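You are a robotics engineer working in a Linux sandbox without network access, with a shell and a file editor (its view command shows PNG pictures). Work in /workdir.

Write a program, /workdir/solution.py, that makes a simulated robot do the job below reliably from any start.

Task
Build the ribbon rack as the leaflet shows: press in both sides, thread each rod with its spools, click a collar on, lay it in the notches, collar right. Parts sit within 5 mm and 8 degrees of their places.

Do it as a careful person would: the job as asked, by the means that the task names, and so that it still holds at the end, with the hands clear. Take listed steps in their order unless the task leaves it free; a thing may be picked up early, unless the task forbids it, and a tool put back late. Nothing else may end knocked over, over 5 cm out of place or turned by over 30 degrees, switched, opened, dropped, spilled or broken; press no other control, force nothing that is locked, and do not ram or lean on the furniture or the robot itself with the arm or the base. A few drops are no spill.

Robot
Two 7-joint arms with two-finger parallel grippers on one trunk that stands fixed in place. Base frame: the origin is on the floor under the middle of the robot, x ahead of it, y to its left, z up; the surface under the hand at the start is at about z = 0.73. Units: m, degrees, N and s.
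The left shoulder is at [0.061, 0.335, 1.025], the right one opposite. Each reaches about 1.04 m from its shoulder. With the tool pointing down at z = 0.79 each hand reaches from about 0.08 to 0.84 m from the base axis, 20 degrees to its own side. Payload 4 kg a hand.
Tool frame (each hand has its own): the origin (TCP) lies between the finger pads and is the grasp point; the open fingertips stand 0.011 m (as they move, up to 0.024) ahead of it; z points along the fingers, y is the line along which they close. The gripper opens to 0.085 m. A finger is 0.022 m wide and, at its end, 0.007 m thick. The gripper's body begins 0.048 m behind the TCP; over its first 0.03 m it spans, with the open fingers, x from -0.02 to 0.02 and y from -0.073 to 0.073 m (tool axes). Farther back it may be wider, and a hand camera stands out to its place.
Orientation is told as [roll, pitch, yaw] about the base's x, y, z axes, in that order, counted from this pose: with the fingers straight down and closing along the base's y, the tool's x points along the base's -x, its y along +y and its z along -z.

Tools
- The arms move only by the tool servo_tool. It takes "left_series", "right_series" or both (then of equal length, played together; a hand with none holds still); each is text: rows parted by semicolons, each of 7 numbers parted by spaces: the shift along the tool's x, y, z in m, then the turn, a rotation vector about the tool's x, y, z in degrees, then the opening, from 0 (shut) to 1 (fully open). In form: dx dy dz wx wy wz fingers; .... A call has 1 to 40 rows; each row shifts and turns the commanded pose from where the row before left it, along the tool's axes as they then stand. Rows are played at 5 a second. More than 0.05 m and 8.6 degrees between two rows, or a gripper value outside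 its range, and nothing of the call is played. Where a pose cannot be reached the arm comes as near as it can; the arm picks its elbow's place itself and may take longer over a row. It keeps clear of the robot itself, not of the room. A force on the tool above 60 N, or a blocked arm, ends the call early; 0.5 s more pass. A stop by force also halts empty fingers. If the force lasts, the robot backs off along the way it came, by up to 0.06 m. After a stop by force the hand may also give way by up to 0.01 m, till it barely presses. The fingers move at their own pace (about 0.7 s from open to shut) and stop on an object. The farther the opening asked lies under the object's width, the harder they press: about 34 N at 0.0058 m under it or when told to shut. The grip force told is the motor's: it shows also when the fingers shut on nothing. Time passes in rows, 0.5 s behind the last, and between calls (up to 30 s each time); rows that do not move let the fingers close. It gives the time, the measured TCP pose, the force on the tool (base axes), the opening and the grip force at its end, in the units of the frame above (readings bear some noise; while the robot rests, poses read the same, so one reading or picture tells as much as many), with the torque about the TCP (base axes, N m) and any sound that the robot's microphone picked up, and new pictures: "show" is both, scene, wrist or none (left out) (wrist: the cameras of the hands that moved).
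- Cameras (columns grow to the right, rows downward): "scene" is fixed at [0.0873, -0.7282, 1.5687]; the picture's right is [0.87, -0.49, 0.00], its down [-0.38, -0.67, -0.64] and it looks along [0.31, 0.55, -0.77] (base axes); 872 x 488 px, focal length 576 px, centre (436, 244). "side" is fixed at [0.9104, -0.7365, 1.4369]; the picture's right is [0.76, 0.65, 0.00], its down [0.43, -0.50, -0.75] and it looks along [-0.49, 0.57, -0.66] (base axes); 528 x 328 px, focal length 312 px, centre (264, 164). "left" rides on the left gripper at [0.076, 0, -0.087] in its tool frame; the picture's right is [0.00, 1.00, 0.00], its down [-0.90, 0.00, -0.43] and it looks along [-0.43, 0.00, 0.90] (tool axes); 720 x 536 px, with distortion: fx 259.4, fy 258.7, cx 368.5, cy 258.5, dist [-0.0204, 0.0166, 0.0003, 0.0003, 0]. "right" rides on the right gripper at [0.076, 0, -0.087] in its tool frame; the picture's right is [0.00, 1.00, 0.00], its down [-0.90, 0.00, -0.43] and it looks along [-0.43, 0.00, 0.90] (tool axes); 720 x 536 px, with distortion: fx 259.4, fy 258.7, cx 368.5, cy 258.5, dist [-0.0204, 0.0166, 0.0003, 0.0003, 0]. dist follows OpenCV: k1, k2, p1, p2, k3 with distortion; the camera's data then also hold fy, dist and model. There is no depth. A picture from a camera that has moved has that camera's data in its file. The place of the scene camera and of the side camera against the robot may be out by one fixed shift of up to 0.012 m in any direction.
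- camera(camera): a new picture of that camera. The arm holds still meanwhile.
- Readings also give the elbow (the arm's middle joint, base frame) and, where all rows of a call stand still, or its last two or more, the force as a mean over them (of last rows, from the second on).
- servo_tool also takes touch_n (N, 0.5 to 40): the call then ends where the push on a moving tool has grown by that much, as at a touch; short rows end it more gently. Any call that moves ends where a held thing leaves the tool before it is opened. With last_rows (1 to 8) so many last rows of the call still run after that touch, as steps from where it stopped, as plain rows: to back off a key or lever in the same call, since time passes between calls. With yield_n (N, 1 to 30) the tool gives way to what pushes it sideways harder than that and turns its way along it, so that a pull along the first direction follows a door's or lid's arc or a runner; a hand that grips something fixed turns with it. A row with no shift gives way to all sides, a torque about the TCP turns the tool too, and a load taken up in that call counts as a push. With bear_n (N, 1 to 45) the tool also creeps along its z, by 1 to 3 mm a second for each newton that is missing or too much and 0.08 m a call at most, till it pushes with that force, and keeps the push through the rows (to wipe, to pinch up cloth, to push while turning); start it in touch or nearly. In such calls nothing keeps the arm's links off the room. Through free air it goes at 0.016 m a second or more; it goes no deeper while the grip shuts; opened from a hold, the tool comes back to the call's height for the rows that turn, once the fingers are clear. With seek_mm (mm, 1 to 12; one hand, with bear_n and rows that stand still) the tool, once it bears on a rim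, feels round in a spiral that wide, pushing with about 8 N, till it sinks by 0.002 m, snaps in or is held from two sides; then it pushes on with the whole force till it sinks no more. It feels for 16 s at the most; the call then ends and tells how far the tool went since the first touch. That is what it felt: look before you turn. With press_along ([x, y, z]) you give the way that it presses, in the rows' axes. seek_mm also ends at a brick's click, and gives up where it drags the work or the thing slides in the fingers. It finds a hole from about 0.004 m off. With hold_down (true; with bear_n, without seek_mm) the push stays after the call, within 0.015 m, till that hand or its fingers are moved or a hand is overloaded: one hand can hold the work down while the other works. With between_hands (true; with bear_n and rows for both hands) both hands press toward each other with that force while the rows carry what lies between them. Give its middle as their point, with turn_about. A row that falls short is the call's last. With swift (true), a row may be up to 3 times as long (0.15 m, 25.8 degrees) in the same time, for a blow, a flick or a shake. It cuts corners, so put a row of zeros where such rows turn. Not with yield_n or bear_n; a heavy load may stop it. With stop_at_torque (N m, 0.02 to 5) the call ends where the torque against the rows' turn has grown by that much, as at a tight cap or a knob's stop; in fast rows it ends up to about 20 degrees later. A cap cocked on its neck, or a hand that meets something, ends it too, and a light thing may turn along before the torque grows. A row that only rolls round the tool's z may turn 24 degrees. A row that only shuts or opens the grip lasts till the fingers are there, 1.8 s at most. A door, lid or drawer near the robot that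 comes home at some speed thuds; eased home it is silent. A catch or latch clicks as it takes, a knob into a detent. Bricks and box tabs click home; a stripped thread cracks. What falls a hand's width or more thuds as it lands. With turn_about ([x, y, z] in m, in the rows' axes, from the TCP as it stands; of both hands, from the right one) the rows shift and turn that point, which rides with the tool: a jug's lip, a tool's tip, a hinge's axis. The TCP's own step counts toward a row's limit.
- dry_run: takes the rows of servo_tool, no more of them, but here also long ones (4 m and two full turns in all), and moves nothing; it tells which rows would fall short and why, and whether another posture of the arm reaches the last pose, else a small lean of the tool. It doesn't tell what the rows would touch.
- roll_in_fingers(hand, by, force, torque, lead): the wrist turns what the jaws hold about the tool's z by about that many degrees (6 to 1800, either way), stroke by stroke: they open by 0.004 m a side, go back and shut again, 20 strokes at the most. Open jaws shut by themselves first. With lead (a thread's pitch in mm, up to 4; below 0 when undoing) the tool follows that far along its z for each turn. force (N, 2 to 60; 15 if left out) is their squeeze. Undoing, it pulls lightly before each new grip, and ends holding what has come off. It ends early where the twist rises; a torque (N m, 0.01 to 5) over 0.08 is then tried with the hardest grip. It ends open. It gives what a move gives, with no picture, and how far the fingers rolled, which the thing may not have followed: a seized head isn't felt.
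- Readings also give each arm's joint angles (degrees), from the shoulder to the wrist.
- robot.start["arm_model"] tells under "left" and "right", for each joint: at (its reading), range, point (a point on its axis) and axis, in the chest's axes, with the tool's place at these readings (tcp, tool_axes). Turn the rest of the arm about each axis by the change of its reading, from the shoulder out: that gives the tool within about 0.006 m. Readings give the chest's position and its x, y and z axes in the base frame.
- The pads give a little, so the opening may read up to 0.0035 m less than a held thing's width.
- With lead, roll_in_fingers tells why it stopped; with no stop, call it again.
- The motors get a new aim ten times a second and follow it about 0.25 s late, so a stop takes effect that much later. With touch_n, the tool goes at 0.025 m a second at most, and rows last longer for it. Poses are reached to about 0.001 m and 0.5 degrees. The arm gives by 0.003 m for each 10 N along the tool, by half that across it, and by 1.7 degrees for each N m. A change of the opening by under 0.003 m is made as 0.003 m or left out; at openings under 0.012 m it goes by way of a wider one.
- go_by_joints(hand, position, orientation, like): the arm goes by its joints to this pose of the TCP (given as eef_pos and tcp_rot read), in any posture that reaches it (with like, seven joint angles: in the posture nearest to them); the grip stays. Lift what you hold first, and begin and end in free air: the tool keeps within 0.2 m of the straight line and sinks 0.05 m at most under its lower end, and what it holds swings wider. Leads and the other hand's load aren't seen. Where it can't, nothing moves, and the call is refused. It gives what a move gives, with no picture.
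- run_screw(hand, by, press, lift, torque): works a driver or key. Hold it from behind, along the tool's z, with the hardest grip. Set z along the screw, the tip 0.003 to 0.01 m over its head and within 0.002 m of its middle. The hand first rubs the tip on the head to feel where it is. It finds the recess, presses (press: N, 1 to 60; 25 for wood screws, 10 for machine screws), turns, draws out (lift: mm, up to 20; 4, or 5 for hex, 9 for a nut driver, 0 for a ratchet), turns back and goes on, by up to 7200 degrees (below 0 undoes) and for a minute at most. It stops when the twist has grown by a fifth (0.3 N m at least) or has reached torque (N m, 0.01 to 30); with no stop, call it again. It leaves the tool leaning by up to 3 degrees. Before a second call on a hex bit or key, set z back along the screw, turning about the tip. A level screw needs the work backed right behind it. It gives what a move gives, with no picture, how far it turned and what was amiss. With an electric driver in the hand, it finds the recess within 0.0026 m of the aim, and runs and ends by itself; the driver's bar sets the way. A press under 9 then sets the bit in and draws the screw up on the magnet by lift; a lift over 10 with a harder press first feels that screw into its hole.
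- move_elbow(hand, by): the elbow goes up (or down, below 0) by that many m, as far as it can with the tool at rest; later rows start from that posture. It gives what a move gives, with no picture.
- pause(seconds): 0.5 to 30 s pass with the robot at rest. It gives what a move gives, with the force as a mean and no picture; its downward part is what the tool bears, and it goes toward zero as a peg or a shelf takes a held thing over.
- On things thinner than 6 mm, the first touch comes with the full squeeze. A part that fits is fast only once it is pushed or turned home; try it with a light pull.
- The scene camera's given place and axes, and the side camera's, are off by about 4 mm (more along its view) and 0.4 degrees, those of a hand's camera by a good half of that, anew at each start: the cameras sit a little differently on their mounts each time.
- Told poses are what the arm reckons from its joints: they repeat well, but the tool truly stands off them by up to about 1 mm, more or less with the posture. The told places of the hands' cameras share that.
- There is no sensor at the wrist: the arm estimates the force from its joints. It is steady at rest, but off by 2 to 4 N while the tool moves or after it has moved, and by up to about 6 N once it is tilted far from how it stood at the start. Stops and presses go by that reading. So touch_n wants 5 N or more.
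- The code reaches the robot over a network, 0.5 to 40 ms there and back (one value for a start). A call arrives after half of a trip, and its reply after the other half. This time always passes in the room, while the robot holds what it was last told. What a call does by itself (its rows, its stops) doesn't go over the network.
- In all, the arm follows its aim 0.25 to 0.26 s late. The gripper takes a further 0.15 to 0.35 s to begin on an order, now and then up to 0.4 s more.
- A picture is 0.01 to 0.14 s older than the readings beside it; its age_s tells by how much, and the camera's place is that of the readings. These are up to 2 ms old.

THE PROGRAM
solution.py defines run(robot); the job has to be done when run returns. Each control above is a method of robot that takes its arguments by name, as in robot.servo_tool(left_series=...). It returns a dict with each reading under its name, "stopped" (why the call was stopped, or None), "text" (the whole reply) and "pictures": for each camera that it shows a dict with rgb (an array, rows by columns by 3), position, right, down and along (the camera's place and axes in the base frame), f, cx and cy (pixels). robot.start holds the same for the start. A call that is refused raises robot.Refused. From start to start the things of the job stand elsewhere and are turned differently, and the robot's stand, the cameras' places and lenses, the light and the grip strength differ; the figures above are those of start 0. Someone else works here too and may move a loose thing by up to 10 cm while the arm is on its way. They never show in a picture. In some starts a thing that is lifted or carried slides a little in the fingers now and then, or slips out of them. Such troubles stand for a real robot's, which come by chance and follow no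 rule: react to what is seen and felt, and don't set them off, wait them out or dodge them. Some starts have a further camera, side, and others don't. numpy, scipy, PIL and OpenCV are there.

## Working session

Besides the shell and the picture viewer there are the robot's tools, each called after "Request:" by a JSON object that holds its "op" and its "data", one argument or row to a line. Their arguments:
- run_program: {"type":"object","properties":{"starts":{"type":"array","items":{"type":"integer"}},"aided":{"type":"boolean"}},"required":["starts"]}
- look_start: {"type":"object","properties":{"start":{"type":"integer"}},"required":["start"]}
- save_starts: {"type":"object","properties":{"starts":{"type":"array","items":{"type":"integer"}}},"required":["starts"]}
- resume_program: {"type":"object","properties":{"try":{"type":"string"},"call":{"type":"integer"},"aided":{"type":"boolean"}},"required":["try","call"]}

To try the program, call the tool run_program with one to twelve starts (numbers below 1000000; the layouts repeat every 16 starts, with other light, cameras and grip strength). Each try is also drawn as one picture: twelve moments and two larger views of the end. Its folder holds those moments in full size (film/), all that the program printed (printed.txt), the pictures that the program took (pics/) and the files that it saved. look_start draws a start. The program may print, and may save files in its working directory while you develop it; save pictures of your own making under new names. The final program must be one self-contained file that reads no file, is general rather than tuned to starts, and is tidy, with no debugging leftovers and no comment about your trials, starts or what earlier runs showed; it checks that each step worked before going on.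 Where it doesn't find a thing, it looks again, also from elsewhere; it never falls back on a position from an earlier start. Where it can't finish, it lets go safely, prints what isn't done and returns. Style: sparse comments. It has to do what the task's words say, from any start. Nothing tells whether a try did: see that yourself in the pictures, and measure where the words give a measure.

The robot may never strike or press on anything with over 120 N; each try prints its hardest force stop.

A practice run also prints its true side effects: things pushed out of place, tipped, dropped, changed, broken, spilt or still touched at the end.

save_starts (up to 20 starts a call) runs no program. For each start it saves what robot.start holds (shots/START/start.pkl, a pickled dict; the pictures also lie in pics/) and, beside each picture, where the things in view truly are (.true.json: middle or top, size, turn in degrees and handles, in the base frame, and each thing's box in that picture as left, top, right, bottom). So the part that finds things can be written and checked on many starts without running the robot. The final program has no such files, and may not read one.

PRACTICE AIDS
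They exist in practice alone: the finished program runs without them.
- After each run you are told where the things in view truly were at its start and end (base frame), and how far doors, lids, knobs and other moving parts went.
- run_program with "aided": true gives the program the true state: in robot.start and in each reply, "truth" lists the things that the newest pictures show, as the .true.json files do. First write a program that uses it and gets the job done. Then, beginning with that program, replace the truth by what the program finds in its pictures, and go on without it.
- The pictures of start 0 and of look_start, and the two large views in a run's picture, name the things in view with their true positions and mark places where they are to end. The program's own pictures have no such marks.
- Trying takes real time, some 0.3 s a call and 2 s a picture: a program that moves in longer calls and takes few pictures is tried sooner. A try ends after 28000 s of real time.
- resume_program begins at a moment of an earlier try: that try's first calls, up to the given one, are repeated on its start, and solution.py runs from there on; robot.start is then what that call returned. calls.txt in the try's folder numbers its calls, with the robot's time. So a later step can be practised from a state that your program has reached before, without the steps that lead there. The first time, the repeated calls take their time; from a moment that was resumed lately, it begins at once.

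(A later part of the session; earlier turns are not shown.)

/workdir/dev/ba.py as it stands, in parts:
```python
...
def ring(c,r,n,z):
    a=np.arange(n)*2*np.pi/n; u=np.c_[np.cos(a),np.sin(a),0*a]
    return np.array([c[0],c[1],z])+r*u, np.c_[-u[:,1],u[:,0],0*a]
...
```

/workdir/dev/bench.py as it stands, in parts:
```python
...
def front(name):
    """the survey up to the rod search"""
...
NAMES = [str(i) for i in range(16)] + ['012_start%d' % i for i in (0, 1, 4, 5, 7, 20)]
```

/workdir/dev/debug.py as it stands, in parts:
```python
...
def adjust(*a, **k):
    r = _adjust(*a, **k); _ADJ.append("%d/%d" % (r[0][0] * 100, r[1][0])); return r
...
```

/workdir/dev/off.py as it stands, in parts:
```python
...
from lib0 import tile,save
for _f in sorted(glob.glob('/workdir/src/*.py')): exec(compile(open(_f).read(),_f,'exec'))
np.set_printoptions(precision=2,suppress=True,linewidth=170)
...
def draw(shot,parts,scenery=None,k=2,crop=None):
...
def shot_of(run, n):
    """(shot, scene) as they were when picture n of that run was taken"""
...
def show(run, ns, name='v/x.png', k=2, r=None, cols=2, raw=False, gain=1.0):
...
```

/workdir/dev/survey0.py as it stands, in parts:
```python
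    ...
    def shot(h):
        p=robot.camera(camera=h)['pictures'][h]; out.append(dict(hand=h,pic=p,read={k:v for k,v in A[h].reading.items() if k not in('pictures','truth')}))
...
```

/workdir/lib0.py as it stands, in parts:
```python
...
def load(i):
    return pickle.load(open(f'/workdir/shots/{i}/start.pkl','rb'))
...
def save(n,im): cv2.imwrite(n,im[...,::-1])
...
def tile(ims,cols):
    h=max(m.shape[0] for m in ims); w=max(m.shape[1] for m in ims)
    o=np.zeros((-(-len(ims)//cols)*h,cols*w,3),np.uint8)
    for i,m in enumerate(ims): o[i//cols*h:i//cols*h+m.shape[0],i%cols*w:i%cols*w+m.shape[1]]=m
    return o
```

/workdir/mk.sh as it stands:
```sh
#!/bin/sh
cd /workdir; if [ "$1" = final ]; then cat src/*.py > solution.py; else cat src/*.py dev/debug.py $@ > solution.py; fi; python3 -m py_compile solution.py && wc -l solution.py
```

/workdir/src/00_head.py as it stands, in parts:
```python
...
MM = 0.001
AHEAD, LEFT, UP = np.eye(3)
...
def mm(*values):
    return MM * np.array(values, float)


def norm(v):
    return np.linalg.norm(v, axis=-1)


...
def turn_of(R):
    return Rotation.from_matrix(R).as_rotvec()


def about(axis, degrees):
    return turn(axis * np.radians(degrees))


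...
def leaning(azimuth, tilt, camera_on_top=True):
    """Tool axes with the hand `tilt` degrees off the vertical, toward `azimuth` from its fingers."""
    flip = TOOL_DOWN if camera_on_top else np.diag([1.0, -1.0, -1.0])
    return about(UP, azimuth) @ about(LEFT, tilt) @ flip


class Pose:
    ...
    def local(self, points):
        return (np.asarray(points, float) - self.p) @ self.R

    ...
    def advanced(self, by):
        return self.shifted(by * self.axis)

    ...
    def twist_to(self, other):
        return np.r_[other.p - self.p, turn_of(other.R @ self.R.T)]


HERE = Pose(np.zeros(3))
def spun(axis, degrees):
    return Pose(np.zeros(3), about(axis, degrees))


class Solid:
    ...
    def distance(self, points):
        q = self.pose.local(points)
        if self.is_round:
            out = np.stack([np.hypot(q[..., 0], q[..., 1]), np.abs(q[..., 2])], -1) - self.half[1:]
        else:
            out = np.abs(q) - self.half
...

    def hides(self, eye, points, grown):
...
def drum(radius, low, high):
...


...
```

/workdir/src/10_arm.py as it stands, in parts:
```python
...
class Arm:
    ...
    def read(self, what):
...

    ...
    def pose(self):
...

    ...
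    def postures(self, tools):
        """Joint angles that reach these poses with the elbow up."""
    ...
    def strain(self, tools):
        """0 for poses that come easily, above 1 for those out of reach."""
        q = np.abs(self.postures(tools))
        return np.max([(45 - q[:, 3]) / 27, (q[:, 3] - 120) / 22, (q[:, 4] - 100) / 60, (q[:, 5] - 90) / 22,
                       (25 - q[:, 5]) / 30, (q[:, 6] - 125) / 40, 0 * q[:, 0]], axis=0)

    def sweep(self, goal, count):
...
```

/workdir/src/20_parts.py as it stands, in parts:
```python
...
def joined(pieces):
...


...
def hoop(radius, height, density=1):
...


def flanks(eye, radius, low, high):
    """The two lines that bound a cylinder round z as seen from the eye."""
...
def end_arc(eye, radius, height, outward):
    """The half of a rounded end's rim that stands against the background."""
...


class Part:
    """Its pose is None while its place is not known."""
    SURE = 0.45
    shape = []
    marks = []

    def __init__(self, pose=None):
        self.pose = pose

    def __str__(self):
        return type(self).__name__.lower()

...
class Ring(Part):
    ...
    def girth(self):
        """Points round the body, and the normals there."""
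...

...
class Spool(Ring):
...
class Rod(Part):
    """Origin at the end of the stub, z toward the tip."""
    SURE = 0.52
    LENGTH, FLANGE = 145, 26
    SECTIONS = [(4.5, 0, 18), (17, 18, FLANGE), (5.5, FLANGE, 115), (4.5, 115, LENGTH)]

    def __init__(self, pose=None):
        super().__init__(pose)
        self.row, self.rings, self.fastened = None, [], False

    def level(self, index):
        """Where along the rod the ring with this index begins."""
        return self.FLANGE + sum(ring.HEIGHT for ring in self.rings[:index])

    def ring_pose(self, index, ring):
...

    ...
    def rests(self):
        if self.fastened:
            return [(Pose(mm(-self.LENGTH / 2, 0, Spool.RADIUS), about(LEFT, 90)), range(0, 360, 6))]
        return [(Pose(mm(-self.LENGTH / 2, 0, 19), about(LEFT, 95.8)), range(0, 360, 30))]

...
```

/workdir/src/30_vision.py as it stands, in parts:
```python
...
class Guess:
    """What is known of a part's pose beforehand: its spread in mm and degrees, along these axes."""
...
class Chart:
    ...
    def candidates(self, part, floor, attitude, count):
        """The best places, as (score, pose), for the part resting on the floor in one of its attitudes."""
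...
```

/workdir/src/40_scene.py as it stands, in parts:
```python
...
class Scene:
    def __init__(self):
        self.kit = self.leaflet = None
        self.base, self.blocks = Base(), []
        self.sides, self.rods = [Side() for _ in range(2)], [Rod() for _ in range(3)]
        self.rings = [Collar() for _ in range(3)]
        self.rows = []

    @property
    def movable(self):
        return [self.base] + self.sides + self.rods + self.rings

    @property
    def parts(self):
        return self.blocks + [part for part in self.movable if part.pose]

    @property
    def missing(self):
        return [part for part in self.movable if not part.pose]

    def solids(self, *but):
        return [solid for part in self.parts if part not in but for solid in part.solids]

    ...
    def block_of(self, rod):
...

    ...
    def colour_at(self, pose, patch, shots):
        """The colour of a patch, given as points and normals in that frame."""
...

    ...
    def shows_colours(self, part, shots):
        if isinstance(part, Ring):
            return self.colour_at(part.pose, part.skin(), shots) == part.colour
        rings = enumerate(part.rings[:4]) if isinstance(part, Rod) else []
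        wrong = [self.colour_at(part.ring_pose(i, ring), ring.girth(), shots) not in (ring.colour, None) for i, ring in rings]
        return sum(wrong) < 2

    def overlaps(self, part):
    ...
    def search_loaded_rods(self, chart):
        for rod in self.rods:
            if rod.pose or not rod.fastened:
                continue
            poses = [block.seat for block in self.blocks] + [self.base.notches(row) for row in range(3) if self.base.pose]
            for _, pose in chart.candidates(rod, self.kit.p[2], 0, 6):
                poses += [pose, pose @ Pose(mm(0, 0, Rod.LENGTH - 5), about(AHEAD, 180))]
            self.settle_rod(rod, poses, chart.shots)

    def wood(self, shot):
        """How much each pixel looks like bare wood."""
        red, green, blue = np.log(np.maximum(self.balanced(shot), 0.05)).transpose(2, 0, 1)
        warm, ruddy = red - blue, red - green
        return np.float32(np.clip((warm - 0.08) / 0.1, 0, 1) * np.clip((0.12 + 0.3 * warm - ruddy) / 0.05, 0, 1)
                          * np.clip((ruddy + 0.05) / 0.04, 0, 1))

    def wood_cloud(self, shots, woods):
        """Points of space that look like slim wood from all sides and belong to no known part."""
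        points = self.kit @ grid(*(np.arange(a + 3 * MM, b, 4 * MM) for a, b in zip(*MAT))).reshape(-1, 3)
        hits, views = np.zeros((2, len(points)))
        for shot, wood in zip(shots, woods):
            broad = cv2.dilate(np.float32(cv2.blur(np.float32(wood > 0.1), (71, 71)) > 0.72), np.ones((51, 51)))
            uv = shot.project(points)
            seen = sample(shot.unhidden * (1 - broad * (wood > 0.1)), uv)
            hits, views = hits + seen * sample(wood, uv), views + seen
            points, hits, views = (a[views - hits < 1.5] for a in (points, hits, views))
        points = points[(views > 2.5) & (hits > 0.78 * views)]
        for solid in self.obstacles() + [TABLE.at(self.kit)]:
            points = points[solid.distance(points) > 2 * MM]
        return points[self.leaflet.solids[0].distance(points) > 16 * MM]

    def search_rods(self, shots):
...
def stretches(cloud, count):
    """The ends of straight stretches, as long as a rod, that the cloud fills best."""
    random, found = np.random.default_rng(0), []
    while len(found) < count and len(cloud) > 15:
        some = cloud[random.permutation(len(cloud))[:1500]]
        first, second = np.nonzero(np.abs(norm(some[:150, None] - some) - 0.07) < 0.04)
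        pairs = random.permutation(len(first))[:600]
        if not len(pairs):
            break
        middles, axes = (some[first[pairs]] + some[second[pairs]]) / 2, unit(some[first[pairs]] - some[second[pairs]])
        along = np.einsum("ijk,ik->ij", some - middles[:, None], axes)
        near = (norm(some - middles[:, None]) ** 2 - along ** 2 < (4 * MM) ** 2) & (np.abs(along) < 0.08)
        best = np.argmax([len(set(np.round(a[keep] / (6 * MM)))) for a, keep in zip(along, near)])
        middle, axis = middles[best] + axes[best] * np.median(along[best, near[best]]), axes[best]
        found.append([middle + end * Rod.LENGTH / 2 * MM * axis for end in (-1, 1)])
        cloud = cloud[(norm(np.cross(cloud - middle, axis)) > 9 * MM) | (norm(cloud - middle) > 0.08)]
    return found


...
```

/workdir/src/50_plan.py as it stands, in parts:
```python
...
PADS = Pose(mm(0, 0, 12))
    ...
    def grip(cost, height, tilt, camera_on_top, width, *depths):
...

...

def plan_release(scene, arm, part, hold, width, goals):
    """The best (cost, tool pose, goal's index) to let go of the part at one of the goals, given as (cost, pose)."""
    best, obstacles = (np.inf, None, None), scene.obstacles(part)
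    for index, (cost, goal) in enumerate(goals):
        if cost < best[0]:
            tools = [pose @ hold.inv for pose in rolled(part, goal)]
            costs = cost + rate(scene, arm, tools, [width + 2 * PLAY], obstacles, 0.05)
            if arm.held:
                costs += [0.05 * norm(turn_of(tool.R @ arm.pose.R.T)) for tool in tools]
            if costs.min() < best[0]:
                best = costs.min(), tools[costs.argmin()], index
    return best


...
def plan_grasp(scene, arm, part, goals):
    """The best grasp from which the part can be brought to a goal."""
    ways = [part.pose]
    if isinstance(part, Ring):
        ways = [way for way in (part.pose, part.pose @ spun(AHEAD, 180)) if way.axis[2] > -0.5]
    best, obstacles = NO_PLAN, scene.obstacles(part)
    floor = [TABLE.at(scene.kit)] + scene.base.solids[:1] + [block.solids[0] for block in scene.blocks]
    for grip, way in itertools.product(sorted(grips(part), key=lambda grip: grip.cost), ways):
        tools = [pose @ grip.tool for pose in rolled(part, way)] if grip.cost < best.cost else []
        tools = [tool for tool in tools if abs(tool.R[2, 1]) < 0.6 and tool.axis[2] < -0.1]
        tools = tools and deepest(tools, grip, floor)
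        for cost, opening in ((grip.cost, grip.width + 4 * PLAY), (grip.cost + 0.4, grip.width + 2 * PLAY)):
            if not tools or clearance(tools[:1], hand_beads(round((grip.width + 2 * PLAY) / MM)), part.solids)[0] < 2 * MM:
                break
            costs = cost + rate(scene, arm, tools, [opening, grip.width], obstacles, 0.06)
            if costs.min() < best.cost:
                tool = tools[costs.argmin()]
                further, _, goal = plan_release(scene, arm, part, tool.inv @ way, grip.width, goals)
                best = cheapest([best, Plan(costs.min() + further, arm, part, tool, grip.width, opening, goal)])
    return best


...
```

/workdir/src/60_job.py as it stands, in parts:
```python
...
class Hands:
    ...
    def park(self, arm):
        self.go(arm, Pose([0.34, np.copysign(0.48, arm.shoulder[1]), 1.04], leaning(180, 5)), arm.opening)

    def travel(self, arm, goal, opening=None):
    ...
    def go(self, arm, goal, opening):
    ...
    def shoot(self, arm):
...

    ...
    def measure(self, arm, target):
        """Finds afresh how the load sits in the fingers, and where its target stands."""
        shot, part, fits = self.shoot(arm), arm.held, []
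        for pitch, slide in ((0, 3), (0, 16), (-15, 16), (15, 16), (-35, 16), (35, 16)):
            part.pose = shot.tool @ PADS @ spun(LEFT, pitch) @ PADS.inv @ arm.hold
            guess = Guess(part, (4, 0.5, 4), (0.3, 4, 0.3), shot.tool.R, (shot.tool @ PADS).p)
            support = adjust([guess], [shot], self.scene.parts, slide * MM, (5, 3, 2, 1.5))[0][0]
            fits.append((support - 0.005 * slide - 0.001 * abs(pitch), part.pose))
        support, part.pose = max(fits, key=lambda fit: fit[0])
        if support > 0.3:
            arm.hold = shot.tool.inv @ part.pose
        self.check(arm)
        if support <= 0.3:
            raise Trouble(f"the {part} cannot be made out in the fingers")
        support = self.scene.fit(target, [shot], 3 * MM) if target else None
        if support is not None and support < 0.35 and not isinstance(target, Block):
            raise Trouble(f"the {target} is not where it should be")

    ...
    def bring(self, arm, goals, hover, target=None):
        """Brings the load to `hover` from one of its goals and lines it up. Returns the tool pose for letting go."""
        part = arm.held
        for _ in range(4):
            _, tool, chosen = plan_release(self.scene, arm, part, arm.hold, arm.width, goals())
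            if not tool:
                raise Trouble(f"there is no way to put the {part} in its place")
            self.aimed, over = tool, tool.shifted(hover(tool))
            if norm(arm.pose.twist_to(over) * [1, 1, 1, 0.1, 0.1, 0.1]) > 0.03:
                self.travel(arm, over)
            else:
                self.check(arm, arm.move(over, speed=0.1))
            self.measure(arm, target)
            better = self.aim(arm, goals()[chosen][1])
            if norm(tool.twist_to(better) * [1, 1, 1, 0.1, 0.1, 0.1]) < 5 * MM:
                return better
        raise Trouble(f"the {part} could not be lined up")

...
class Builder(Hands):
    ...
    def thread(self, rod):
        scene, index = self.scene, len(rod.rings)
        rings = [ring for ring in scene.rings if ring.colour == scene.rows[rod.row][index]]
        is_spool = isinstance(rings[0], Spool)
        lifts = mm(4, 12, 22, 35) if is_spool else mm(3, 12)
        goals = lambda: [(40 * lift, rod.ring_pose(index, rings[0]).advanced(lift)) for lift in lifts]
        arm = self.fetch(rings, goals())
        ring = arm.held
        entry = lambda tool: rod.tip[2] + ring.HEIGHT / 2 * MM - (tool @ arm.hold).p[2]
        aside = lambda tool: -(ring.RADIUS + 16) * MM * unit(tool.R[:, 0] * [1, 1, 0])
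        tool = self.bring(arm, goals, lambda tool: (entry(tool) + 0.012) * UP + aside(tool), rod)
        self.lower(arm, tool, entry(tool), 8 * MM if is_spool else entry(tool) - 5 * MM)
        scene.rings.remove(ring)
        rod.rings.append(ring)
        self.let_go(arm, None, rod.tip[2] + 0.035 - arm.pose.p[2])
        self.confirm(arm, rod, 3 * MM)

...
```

View /workdir/v/x.png

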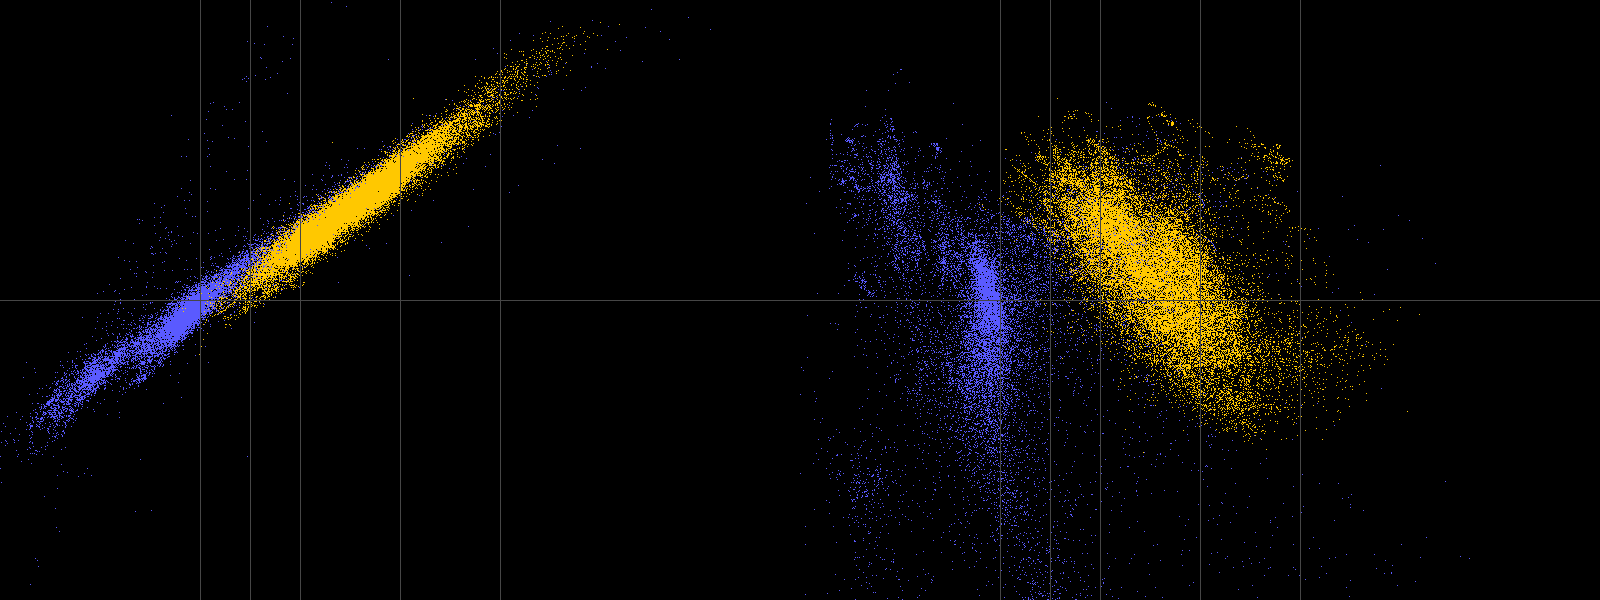

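```bash
cd /workdir && cat > /tmp/sub.py <<'E'
def sub(f, a, b):
    f='/workdir/src/'+[x for x in __import__('os').listdir('/workdir/src') if x.startswith(str(f)) and x.endswith('.py')][0]
    s=open(f).read(); assert s.count(a)==1, (f,s.count(a),a); open(f,'w').write(s.replace(a,b))
E
python3 - <<'E'
import pickle,numpy as np
R,O=pickle.load(open('/tmp/RO.pkl','rb'))
for k,t0,w in ((0,.08,.1),(.22,.09,.07),(.25,.1,.07),(.3,.1,.07),(.25,.08,.08)):
    f=lambda b: np.clip((b[:,0]-b[:,2]+k*np.clip(b[:,0],-.2,.7)-t0)/w,0,1)
    print(k,t0,w,(f(R)<.8).mean().round(4),(f(O)>.3).mean().round(4))
exec(open('/tmp/sub.py').read())
sub(40,'''        warm, ruddy = red - blue, red - green
        return np.float32(np.clip((warm - 0.08) / 0.1, 0, 1) * np.clip((0.12 + 0.3 * warm - ruddy) / 0.05, 0, 1)
                          * np.clip((ruddy + 0.05) / 0.04, 0, 1))
''','''        warm, ruddy = red - blue, red - green
        margins = ((warm + 0.22 * np.clip(red, -0.2, 0.7) - 0.09) / 0.07, (0.12 + 0.3 * warm - ruddy) / 0.05,
                   (ruddy + 0.07) / 0.04)
        return np.float32(np.prod(np.clip(margins, 0, 1), axis=0))
''')
sub(40,'''        near = (norm(some - middles[:, None]) ** 2 - along ** 2 < (4 * MM) ** 2) & (np.abs(along) < 0.08)
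        best = np.argmax([len(set(np.round(a[keep] / (6 * MM)))) for a, keep in zip(along, near)])
''','''        aside = np.sqrt(np.abs(norm(some - middles[:, None]) ** 2 - along ** 2)) + (np.abs(along) > 0.08)
        near, beside = aside < 4 * MM, np.abs(aside - 16 * MM) < 4 * MM
        filled = lambda a, keep: len(set(np.round(a[keep] / (6 * MM))))
        best = np.argmax([filled(a, keep) - 0.7 * filled(a, shun) for a, keep, shun in zip(along, near, beside)])
''')
sub(40,"self.leaflet.solids[0].distance(points) > 16 * MM]","self.leaflet.solids[0].distance(points) > 12 * MM]")
E
cat > /tmp/j.py <<'E'
exec(open('/workdir/dev/bench.py').read())
_st=stretches
def stretches(c,n):
    global SEEDS; SEEDS=_st(c,n); return SEEDS
for name in sys.argv[1:] or NAMES:
    A,S,W=front(name); t=time.time()
    woods=[W.wood(s) for s in S]; n=len(W.wood_cloud(S,woods))
    W.search_rods(S)
    def rank(r):
        d=[norm(np.cross(np.array(e)-r.centre,r.pose.axis)).max()+.3*norm(np.mean(e,0)-r.centre) for e in SEEDS]; return '#%d:%.0f'%(np.argmin(d),min(d)*1e3)
    print(name,n,'%.1fs'%(time.time()-t),[str(p) for p in W.missing if not isinstance(p,Collar)],*['%s %s %d %s'%((W.kit.local(r.pose.p)*1e3).round(),(W.kit.local(r.tip)*1e3).round(),100*adjust([Guess(r,1e-3,1e-3)],S,W.parts,reaches=(1.5,))[0][0],rank(r)) for r in W.rods if r.pose and not W.block_of(r)],flush=True)
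E
export OMP_NUM_THREADS=1 OPENBLAS_NUM_THREADS=1; (python3 /tmp/j.py 0 1 2 3 4 5 6 7 8 9 10 > /tmp/o1 &  python3 /tmp/j.py 11 12 13 14 15 012_start{0,1,4,5,7,20} > /tmp/o2; wait); cat /tmp/o1 /tmp/o2
```

```text
0 0.08 0.1 0.0741 0.2253
0.22 0.09 0.07 0.0062 0.2293
0.25 0.1 0.07 0.0068 0.2235
0.3 0.1 0.07 0.0047 0.2262
0.25 0.08 0.08 0.0044 0.2347
0 5987 6.4s [] [ 74. 136.   2.] [ -5. 136. 123.] 68 #2:21 [-70. 132.  -0.] [-70. 132. 145.] 74 #0:19
1 6455 7.2s [] [114. 145.   3.] [209. 144. 113.] 69 #0:8 [-74. 130.  -0.] [-75. 130. 145.] 76 #8:20
2 4862 5.7s [] [-107.  157.   14.] [-102.  300.   38.] 75 #3:22 [ 20. 138.  20.] [151. 200.   5.] 71 #0:3
3 6300 6.1s [] [ 58. 130.  21.] [-69. 198.   4.] 63 #2:13 [-140.  115.    0.] [-140.  114.  145.] 77 #0:7
4 6291 5.6s []
5 6401 6.0s [] [-77. 118.  19.] [66. 99.  5.] 71 #0:18
6 5341 9.8s [] [101. 119.  24.] [100. -26.  26.] 74 #7:8 [-95. 175.  20.] [ 49. 185.   4.] 69 #0:9
7 4742 5.7s [] [-28.  99.  20.] [-172.   96.    4.] 72 #3:10
8 5646 6.1s [] [-79. 126.  16.] [58. 78. 23.] 76 #6:16
9 4818 5.9s [] [-134.  168.   22.] [-96. 306.  -0.] 67 #5:12 [ 80. 162.  21.] [-61. 195.   6.] 68 #1:12
10 7037 5.9s [] [ 58. 127.  20.] [-82.  91.   5.] 66 #1:11
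11 6541 6.4s ['red spool'] [ 61. 140.  -0.] [ 61. 140. 145.] 74 #1:14
12 7783 6.0s [] [ 30. 145.  19.] [151.  67.   3.] 72 #0:8
13 6788 6.5s ['pink spool'] [-64. 118.  -0.] [-65. 118. 145.] 75 #4:17
14 7510 6.7s [] [-74. 124.  14.] [15. 13. 39.] 69 #0:5 [ 71. 103.  14.] [-71. 115.  42.] 68 #4:40
15 7232 5.7s [] [ 20. 102.  17.] [162.  73.  26.] 69 #4:13 [-85. 175.  20.] [ 59. 187.   6.] 71 #1:11
012_start0 2482 5.4s [] [-70. 132.   0.] [-70. 133. 145.] 70 #9:44 [ 74. 136.   2.] [ -5. 137. 124.] 73 #0:10
012_start1 3638 5.5s [] [114. 145.   3.] [209. 144. 113.] 73 #0:4 [-74. 130.  -0.] [-74. 130. 145.] 76 #2:15
012_start4 8634 5.9s []
012_start5 5034 5.8s [] [-77. 118.  20.] [66. 99.  5.] 73 #0:8
012_start7 4052 7.2s [] [-28.  99.  20.] [-172.   96.    5.] 75 #1:7
012_start20 4637 6.4s []
```

```bash
cd /workdir && python3 - <<'E'
exec(open('/tmp/sub.py').read())
# loaded rods
sub(20,'''    SURE = 0.52
    LENGTH, FLANGE''','''    LENGTH, FLANGE''')
sub(20,'''    """Its pose is None while its place is not known."""
    SURE = 0.45
''','''    """Its pose is None while its place is not known; `sure` is the share of its outline that a picture must show."""
    sure = 0.45
''')
sub(20,'''    def level(self, index):
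        """Where along''','''    @property
    def sure(self):
        return 0.42 if self.rings else 0.52

    def level(self, index):
        """Where along''')
sub(20,'''            return [(Pose(mm(-self.LENGTH / 2, 0, Spool.RADIUS), about(LEFT, 90)), range(0, 360, 6))]
''','''            return [(Pose(mm(-self.LENGTH / 2, 0, Spool.RADIUS), about(LEFT, 90)), range(0, 360, 6)), (HERE, [0])]
''')
import glob
for f in glob.glob('/workdir/src/*.py'):
    s=open(f).read(); open(f,'w').write(s.replace('.SURE','.sure'))
sub(40,'''            for _, pose in chart.candidates(rod, self.kit.p[2], 0, 6):
''','''            poses += [pose for _, pose in chart.candidates(rod, self.kit.p[2], 1, 6)]
            for _, pose in chart.candidates(rod, self.kit.p[2], 0, 6):
''')
sub(40,'''        rings = enumerate(part.rings[:4]) if isinstance(part, Rod) else []
        wrong = [self.colour_at(part.ring_pose(i, ring), ring.girth(), shots) not in (ring.colour, None) for i, ring in rings]
        return sum(wrong) < 2
''','''        return self.miscoloured(part, shots) < 2

    def miscoloured(self, part, shots):
        """How many of the spools on a rod show a colour that is not theirs."""
        spools = enumerate(part.rings[:4]) if isinstance(part, Rod) else []
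        return sum(self.colour_at(part.ring_pose(i, spool), spool.girth(), shots) not in (spool.colour, None)
                   for i, spool in spools)
''')
# strain, park
sub(10,'''        q = np.abs(self.postures(tools))
        return np.max([(45 - q[:, 3]) / 27, (q[:, 3] - 120) / 22, (q[:, 4] - 100) / 60, (q[:, 5] - 90) / 22,
                       (25 - q[:, 5]) / 30, (q[:, 6] - 125) / 40, 0 * q[:, 0]], axis=0)
''','''        _, lift, _, elbow, twist, wrist, roll = self.postures(tools).T
        return np.max([(30 - lift) / 22, (45 - elbow) / 27, (elbow - 120) / 22, (np.abs(twist) - 100) / 60,
                       (wrist - 90) / 22, (25 - wrist) / 30, (np.abs(roll) - 125) / 40, 0 * lift], axis=0)
''')
sub(60,'''        self.go(arm, Pose([0.34, np.copysign(0.48, arm.shoulder[1]), 1.04], leaning(180, 5)), arm.opening)
''','''        aside = np.copysign(0.3, arm.shoulder[1])
        self.go(arm, Pose(arm.shoulder + [0.4, aside, -0.02], leaning(180, 5)), arm.opening)
''')
# measuring in the fingers
sub(60,'''        shot, part, fits = self.shoot(arm), arm.held, []
        for pitch, slide in ((0, 3), (0, 16), (-15, 16), (15, 16), (-35, 16), (35, 16)):
            part.pose = shot.tool @ PADS @ spun(LEFT, pitch) @ PADS.inv @ arm.hold
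            guess = Guess(part, (4, 0.5, 4), (0.3, 4, 0.3), shot.tool.R, (shot.tool @ PADS).p)
            support = adjust([guess], [shot], self.scene.parts, slide * MM, (5, 3, 2, 1.5))[0][0]
            fits.append((support - 0.005 * slide - 0.001 * abs(pitch), part.pose))
''','''        shot, part, fits = self.shoot(arm), arm.held, []
        slips = mm(0, -11, 11, -22, 22, -33, 33) if isinstance(part, Rod) else [0]
        for pitch, slip, slide in [(0, 0, 3), *itertools.product((0, -15, 15, -35, 35), slips, [16])]:
            part.pose = shot.tool @ PADS @ spun(LEFT, pitch) @ PADS.inv @ arm.hold.advanced(slip)
            guess = Guess(part, (4, 0.5, 4), (0.3, 4, 0.3), shot.tool.R, (shot.tool @ PADS).p)
            support = adjust([guess], [shot], self.scene.parts, slide * MM, (5, 3, 2, 1.5))[0][0]
            doubt = 0.004 * slide + 0.001 * abs(pitch) + abs(slip) + 0.05 * self.scene.miscoloured(part, [shot])
            fits.append((support - doubt, part.pose))
''')
sub(60,'''        aside = lambda tool: -(ring.RADIUS + 16) * MM''','''        aside = lambda tool: -(ring.RADIUS + 30) * MM''')
sub(60,'''        scene, index = self.scene, len(rod.rings)
''','''        scene, index = self.scene, len(rod.rings)
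        rod.pose = scene.block_of(rod).seat
''')
# cost of the joints' travel
sub(50,'''def plan_release(scene, arm, part, hold, width, goals):
    """The best (cost, tool pose, goal's index) to let go of the part at one of the goals, given as (cost, pose)."""
    best, obstacles = (np.inf, None, None), scene.obstacles(part)
''','''def plan_release(scene, arm, part, tool, hold, width, goals):
    """The best (cost, tool pose, goal's index) to let go of the part at one of the goals, given as (cost, pose)."""
    best, obstacles, posture = (np.inf, None, None), scene.obstacles(part), arm.postures([tool])
''')
sub(50,'''            if arm.held:
                costs += [0.05 * norm(turn_of(tool.R @ arm.pose.R.T)) for tool in tools]
''','''            costs += 0.001 * np.abs(arm.postures(tools) - posture)[:, 4:].sum(1)
''')
sub(50,"plan_release(scene, arm, part, tool.inv @ way, grip.width, goals)","plan_release(scene, arm, part, tool, tool.inv @ way, grip.width, goals)")
sub(60,"plan_release(self.scene, arm, part, arm.hold, arm.width, goals())","plan_release(self.scene, arm, part, arm.pose, arm.hold, arm.width, goals())")
E
cat > /tmp/i.py <<'E'
exec(open('/workdir/dev/off.py').read())
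def test(run,n):
    s,W=shot_of(run,n); H=object.__new__(Hands); H.scene=W; H.shoot=lambda arm:s; a=s.arm; h0=a.hold; t=time.time()
    _adj=adjust; sup=[]
    def adj(*x,**k): r=_adj(*x,**k); sup.append('%d/%d'%(100*r[0][0],W.miscoloured(a.held,[s]))); return r
    globals()['adjust']=adj
    H.measure(a,None); globals()['adjust']=_adj
    d=h0.twist_to(a.hold); print(run,n,a.held,'%.1fs'%(time.time()-t),d[:3]*1e3,np.degrees(d[3:]),*sup[:8])
    return draw(s,[a.held],k=2,crop=(s.tool.p,200))
ims=[test('012_start20',63),test('012_start20',52),test('014_start4',1)]
save('v/x.png',tile(ims,3))
E
export OMP_NUM_THREADS=1 OPENBLAS_NUM_THREADS=1; python3 /tmp/i.py
```

```text
012_start20 63 rod 2.7s [-25.33  -0.17   9.19] [ 0.02 -0.04  0.06] 49/0 49/0 43/0 38/2 69/0 34/1 66/0 16/1
012_start20 52 rod 3.0s [ 1.34 -0.06  0.57] [-0.04  0.76  0.11] 66/0 66/0 61/0 53/0 49/2 51/0 52/2 50/0
014_start4 1 rod 3.1s [ 2.6  -0.46 -4.18] [ 0.11  2.05 -0.35] 49/0 49/0 50/0 53/0 53/3 51/2 45/3 52/2
```

View /workdir/v/x.png

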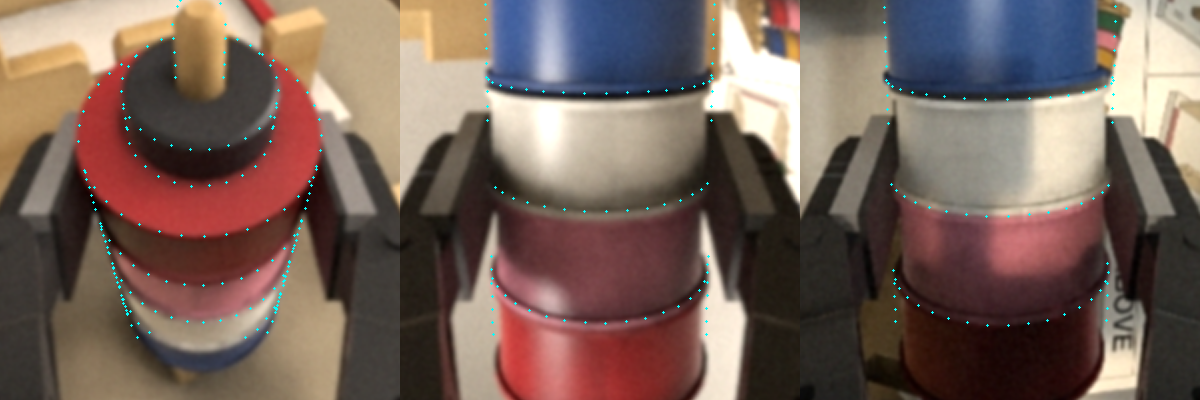

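```bash
cd /workdir && cat > /tmp/i.py <<'E'
exec(open('/workdir/dev/off.py').read())
import re
def edges(self, eye):
    rims = [hoop(radius, z) for radius, low, high in self.sections if radius > 6 for z in (low, high)]
    ends = [end_arc(eye, 3.9, 0, -1), end_arc(eye, 3.7, self.LENGTH, 1)]
    return rims + ends + sum((flanks(eye, B if r == 25 else r, a, b) for r, a, b in self.sections), [])
Rod.edges=edges
cases=[]
for run in ('012_start20','012_start4','012_start5','012_start7','012_start1','012_start0'):
    L=open('runs/%s/log.txt'%run).read().split('\n'); mode=''
    for i,l in enumerate(L):
        w=l.split()
        if len(w)>1 and w[1].isupper() and w[1] not in('TAKE','SWING'): mode=w[1]
        if mode=='LAY' and ' shot ' in l: cases.append((run,int(w[2])))
cases=cases[::2]; print(len(cases))
D=[shot_of(*c)+(None,) for c in cases[:0]]
for B in (25,24.7,24.4,24.1,23.8,23.5):
    out=[]
    for c in cases:
        s,W=shot_of(*c); a=s.arm
        r=a.held or max((r for r in W.rods if r.fastened),key=lambda r:r.row)
        if a.held: r.pose=s.tool@a.hold
        out.append((bool(a.held),adjust([Guess(r,3,2)],[s],W.parts,3*MM,(5,3,2,1.5))[0][0]))
    out=np.array(out); print(B,out[out[:,0]>0,1].mean(),out[out[:,0]==0,1].mean())
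E
export OMP_NUM_THREADS=1 OPENBLAS_NUM_THREADS=1; python3 /tmp/i.py
```

```text
32
25 0.5992485685027433 0.6984199489342363
24.7 0.6629752295284694 0.7740099938515685
24.4 0.6629752295284694 0.7740099938515685
24.1 0.6629752295284694 0.7740099938515685
23.8 0.6629752295284694 0.7740099938515685
23.5 0.6629752295284694 0.7740099938515685
```

```bash
cd /workdir && python3 - <<'E'
s=open('/tmp/i.py').read()
s=s.replace("Rod.edges=edges","""Rod.edges=edges
def own(self, eye):
    points, tangents = joined(self.edges(eye)); seen = np.ones(len(points), bool)
    for r,a,b in self.sections: seen &= ~drum(B if r==25 else r,a,b).hides(eye, points, -0.25 * MM)
    return points[seen], tangents[seen]
Rod.own_outline=own""")
open('/tmp/i.py','w').write(s)
E
export OMP_NUM_THREADS=1 OPENBLAS_NUM_THREADS=1; python3 /tmp/i.py
```

```text
32
25 0.5992485685027433 0.6984199489342363
24.7 0.6229119065793296 0.6987960986604275
24.4 0.6170752158256916 0.6936534626481891
24.1 0.6122899423411856 0.7130816615989176
23.8 0.6037340226490064 0.7189172089551249
23.5 0.5974518824369814 0.7121780397101333
```

```bash
cd /workdir && ./mk.sh && cat > dev/sum.sh <<'E'
#!/bin/sh
# short view of a run's log
grep -v "   shot \|    fit \|   fit \|  measure\|^ *[0-9.]*      \|lower None\|press True" /workdir/runs/$1/log.txt | cut -c1-${2:-190}
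E
chmod +x dev/sum.sh
```

```text
1886 solution.py
```

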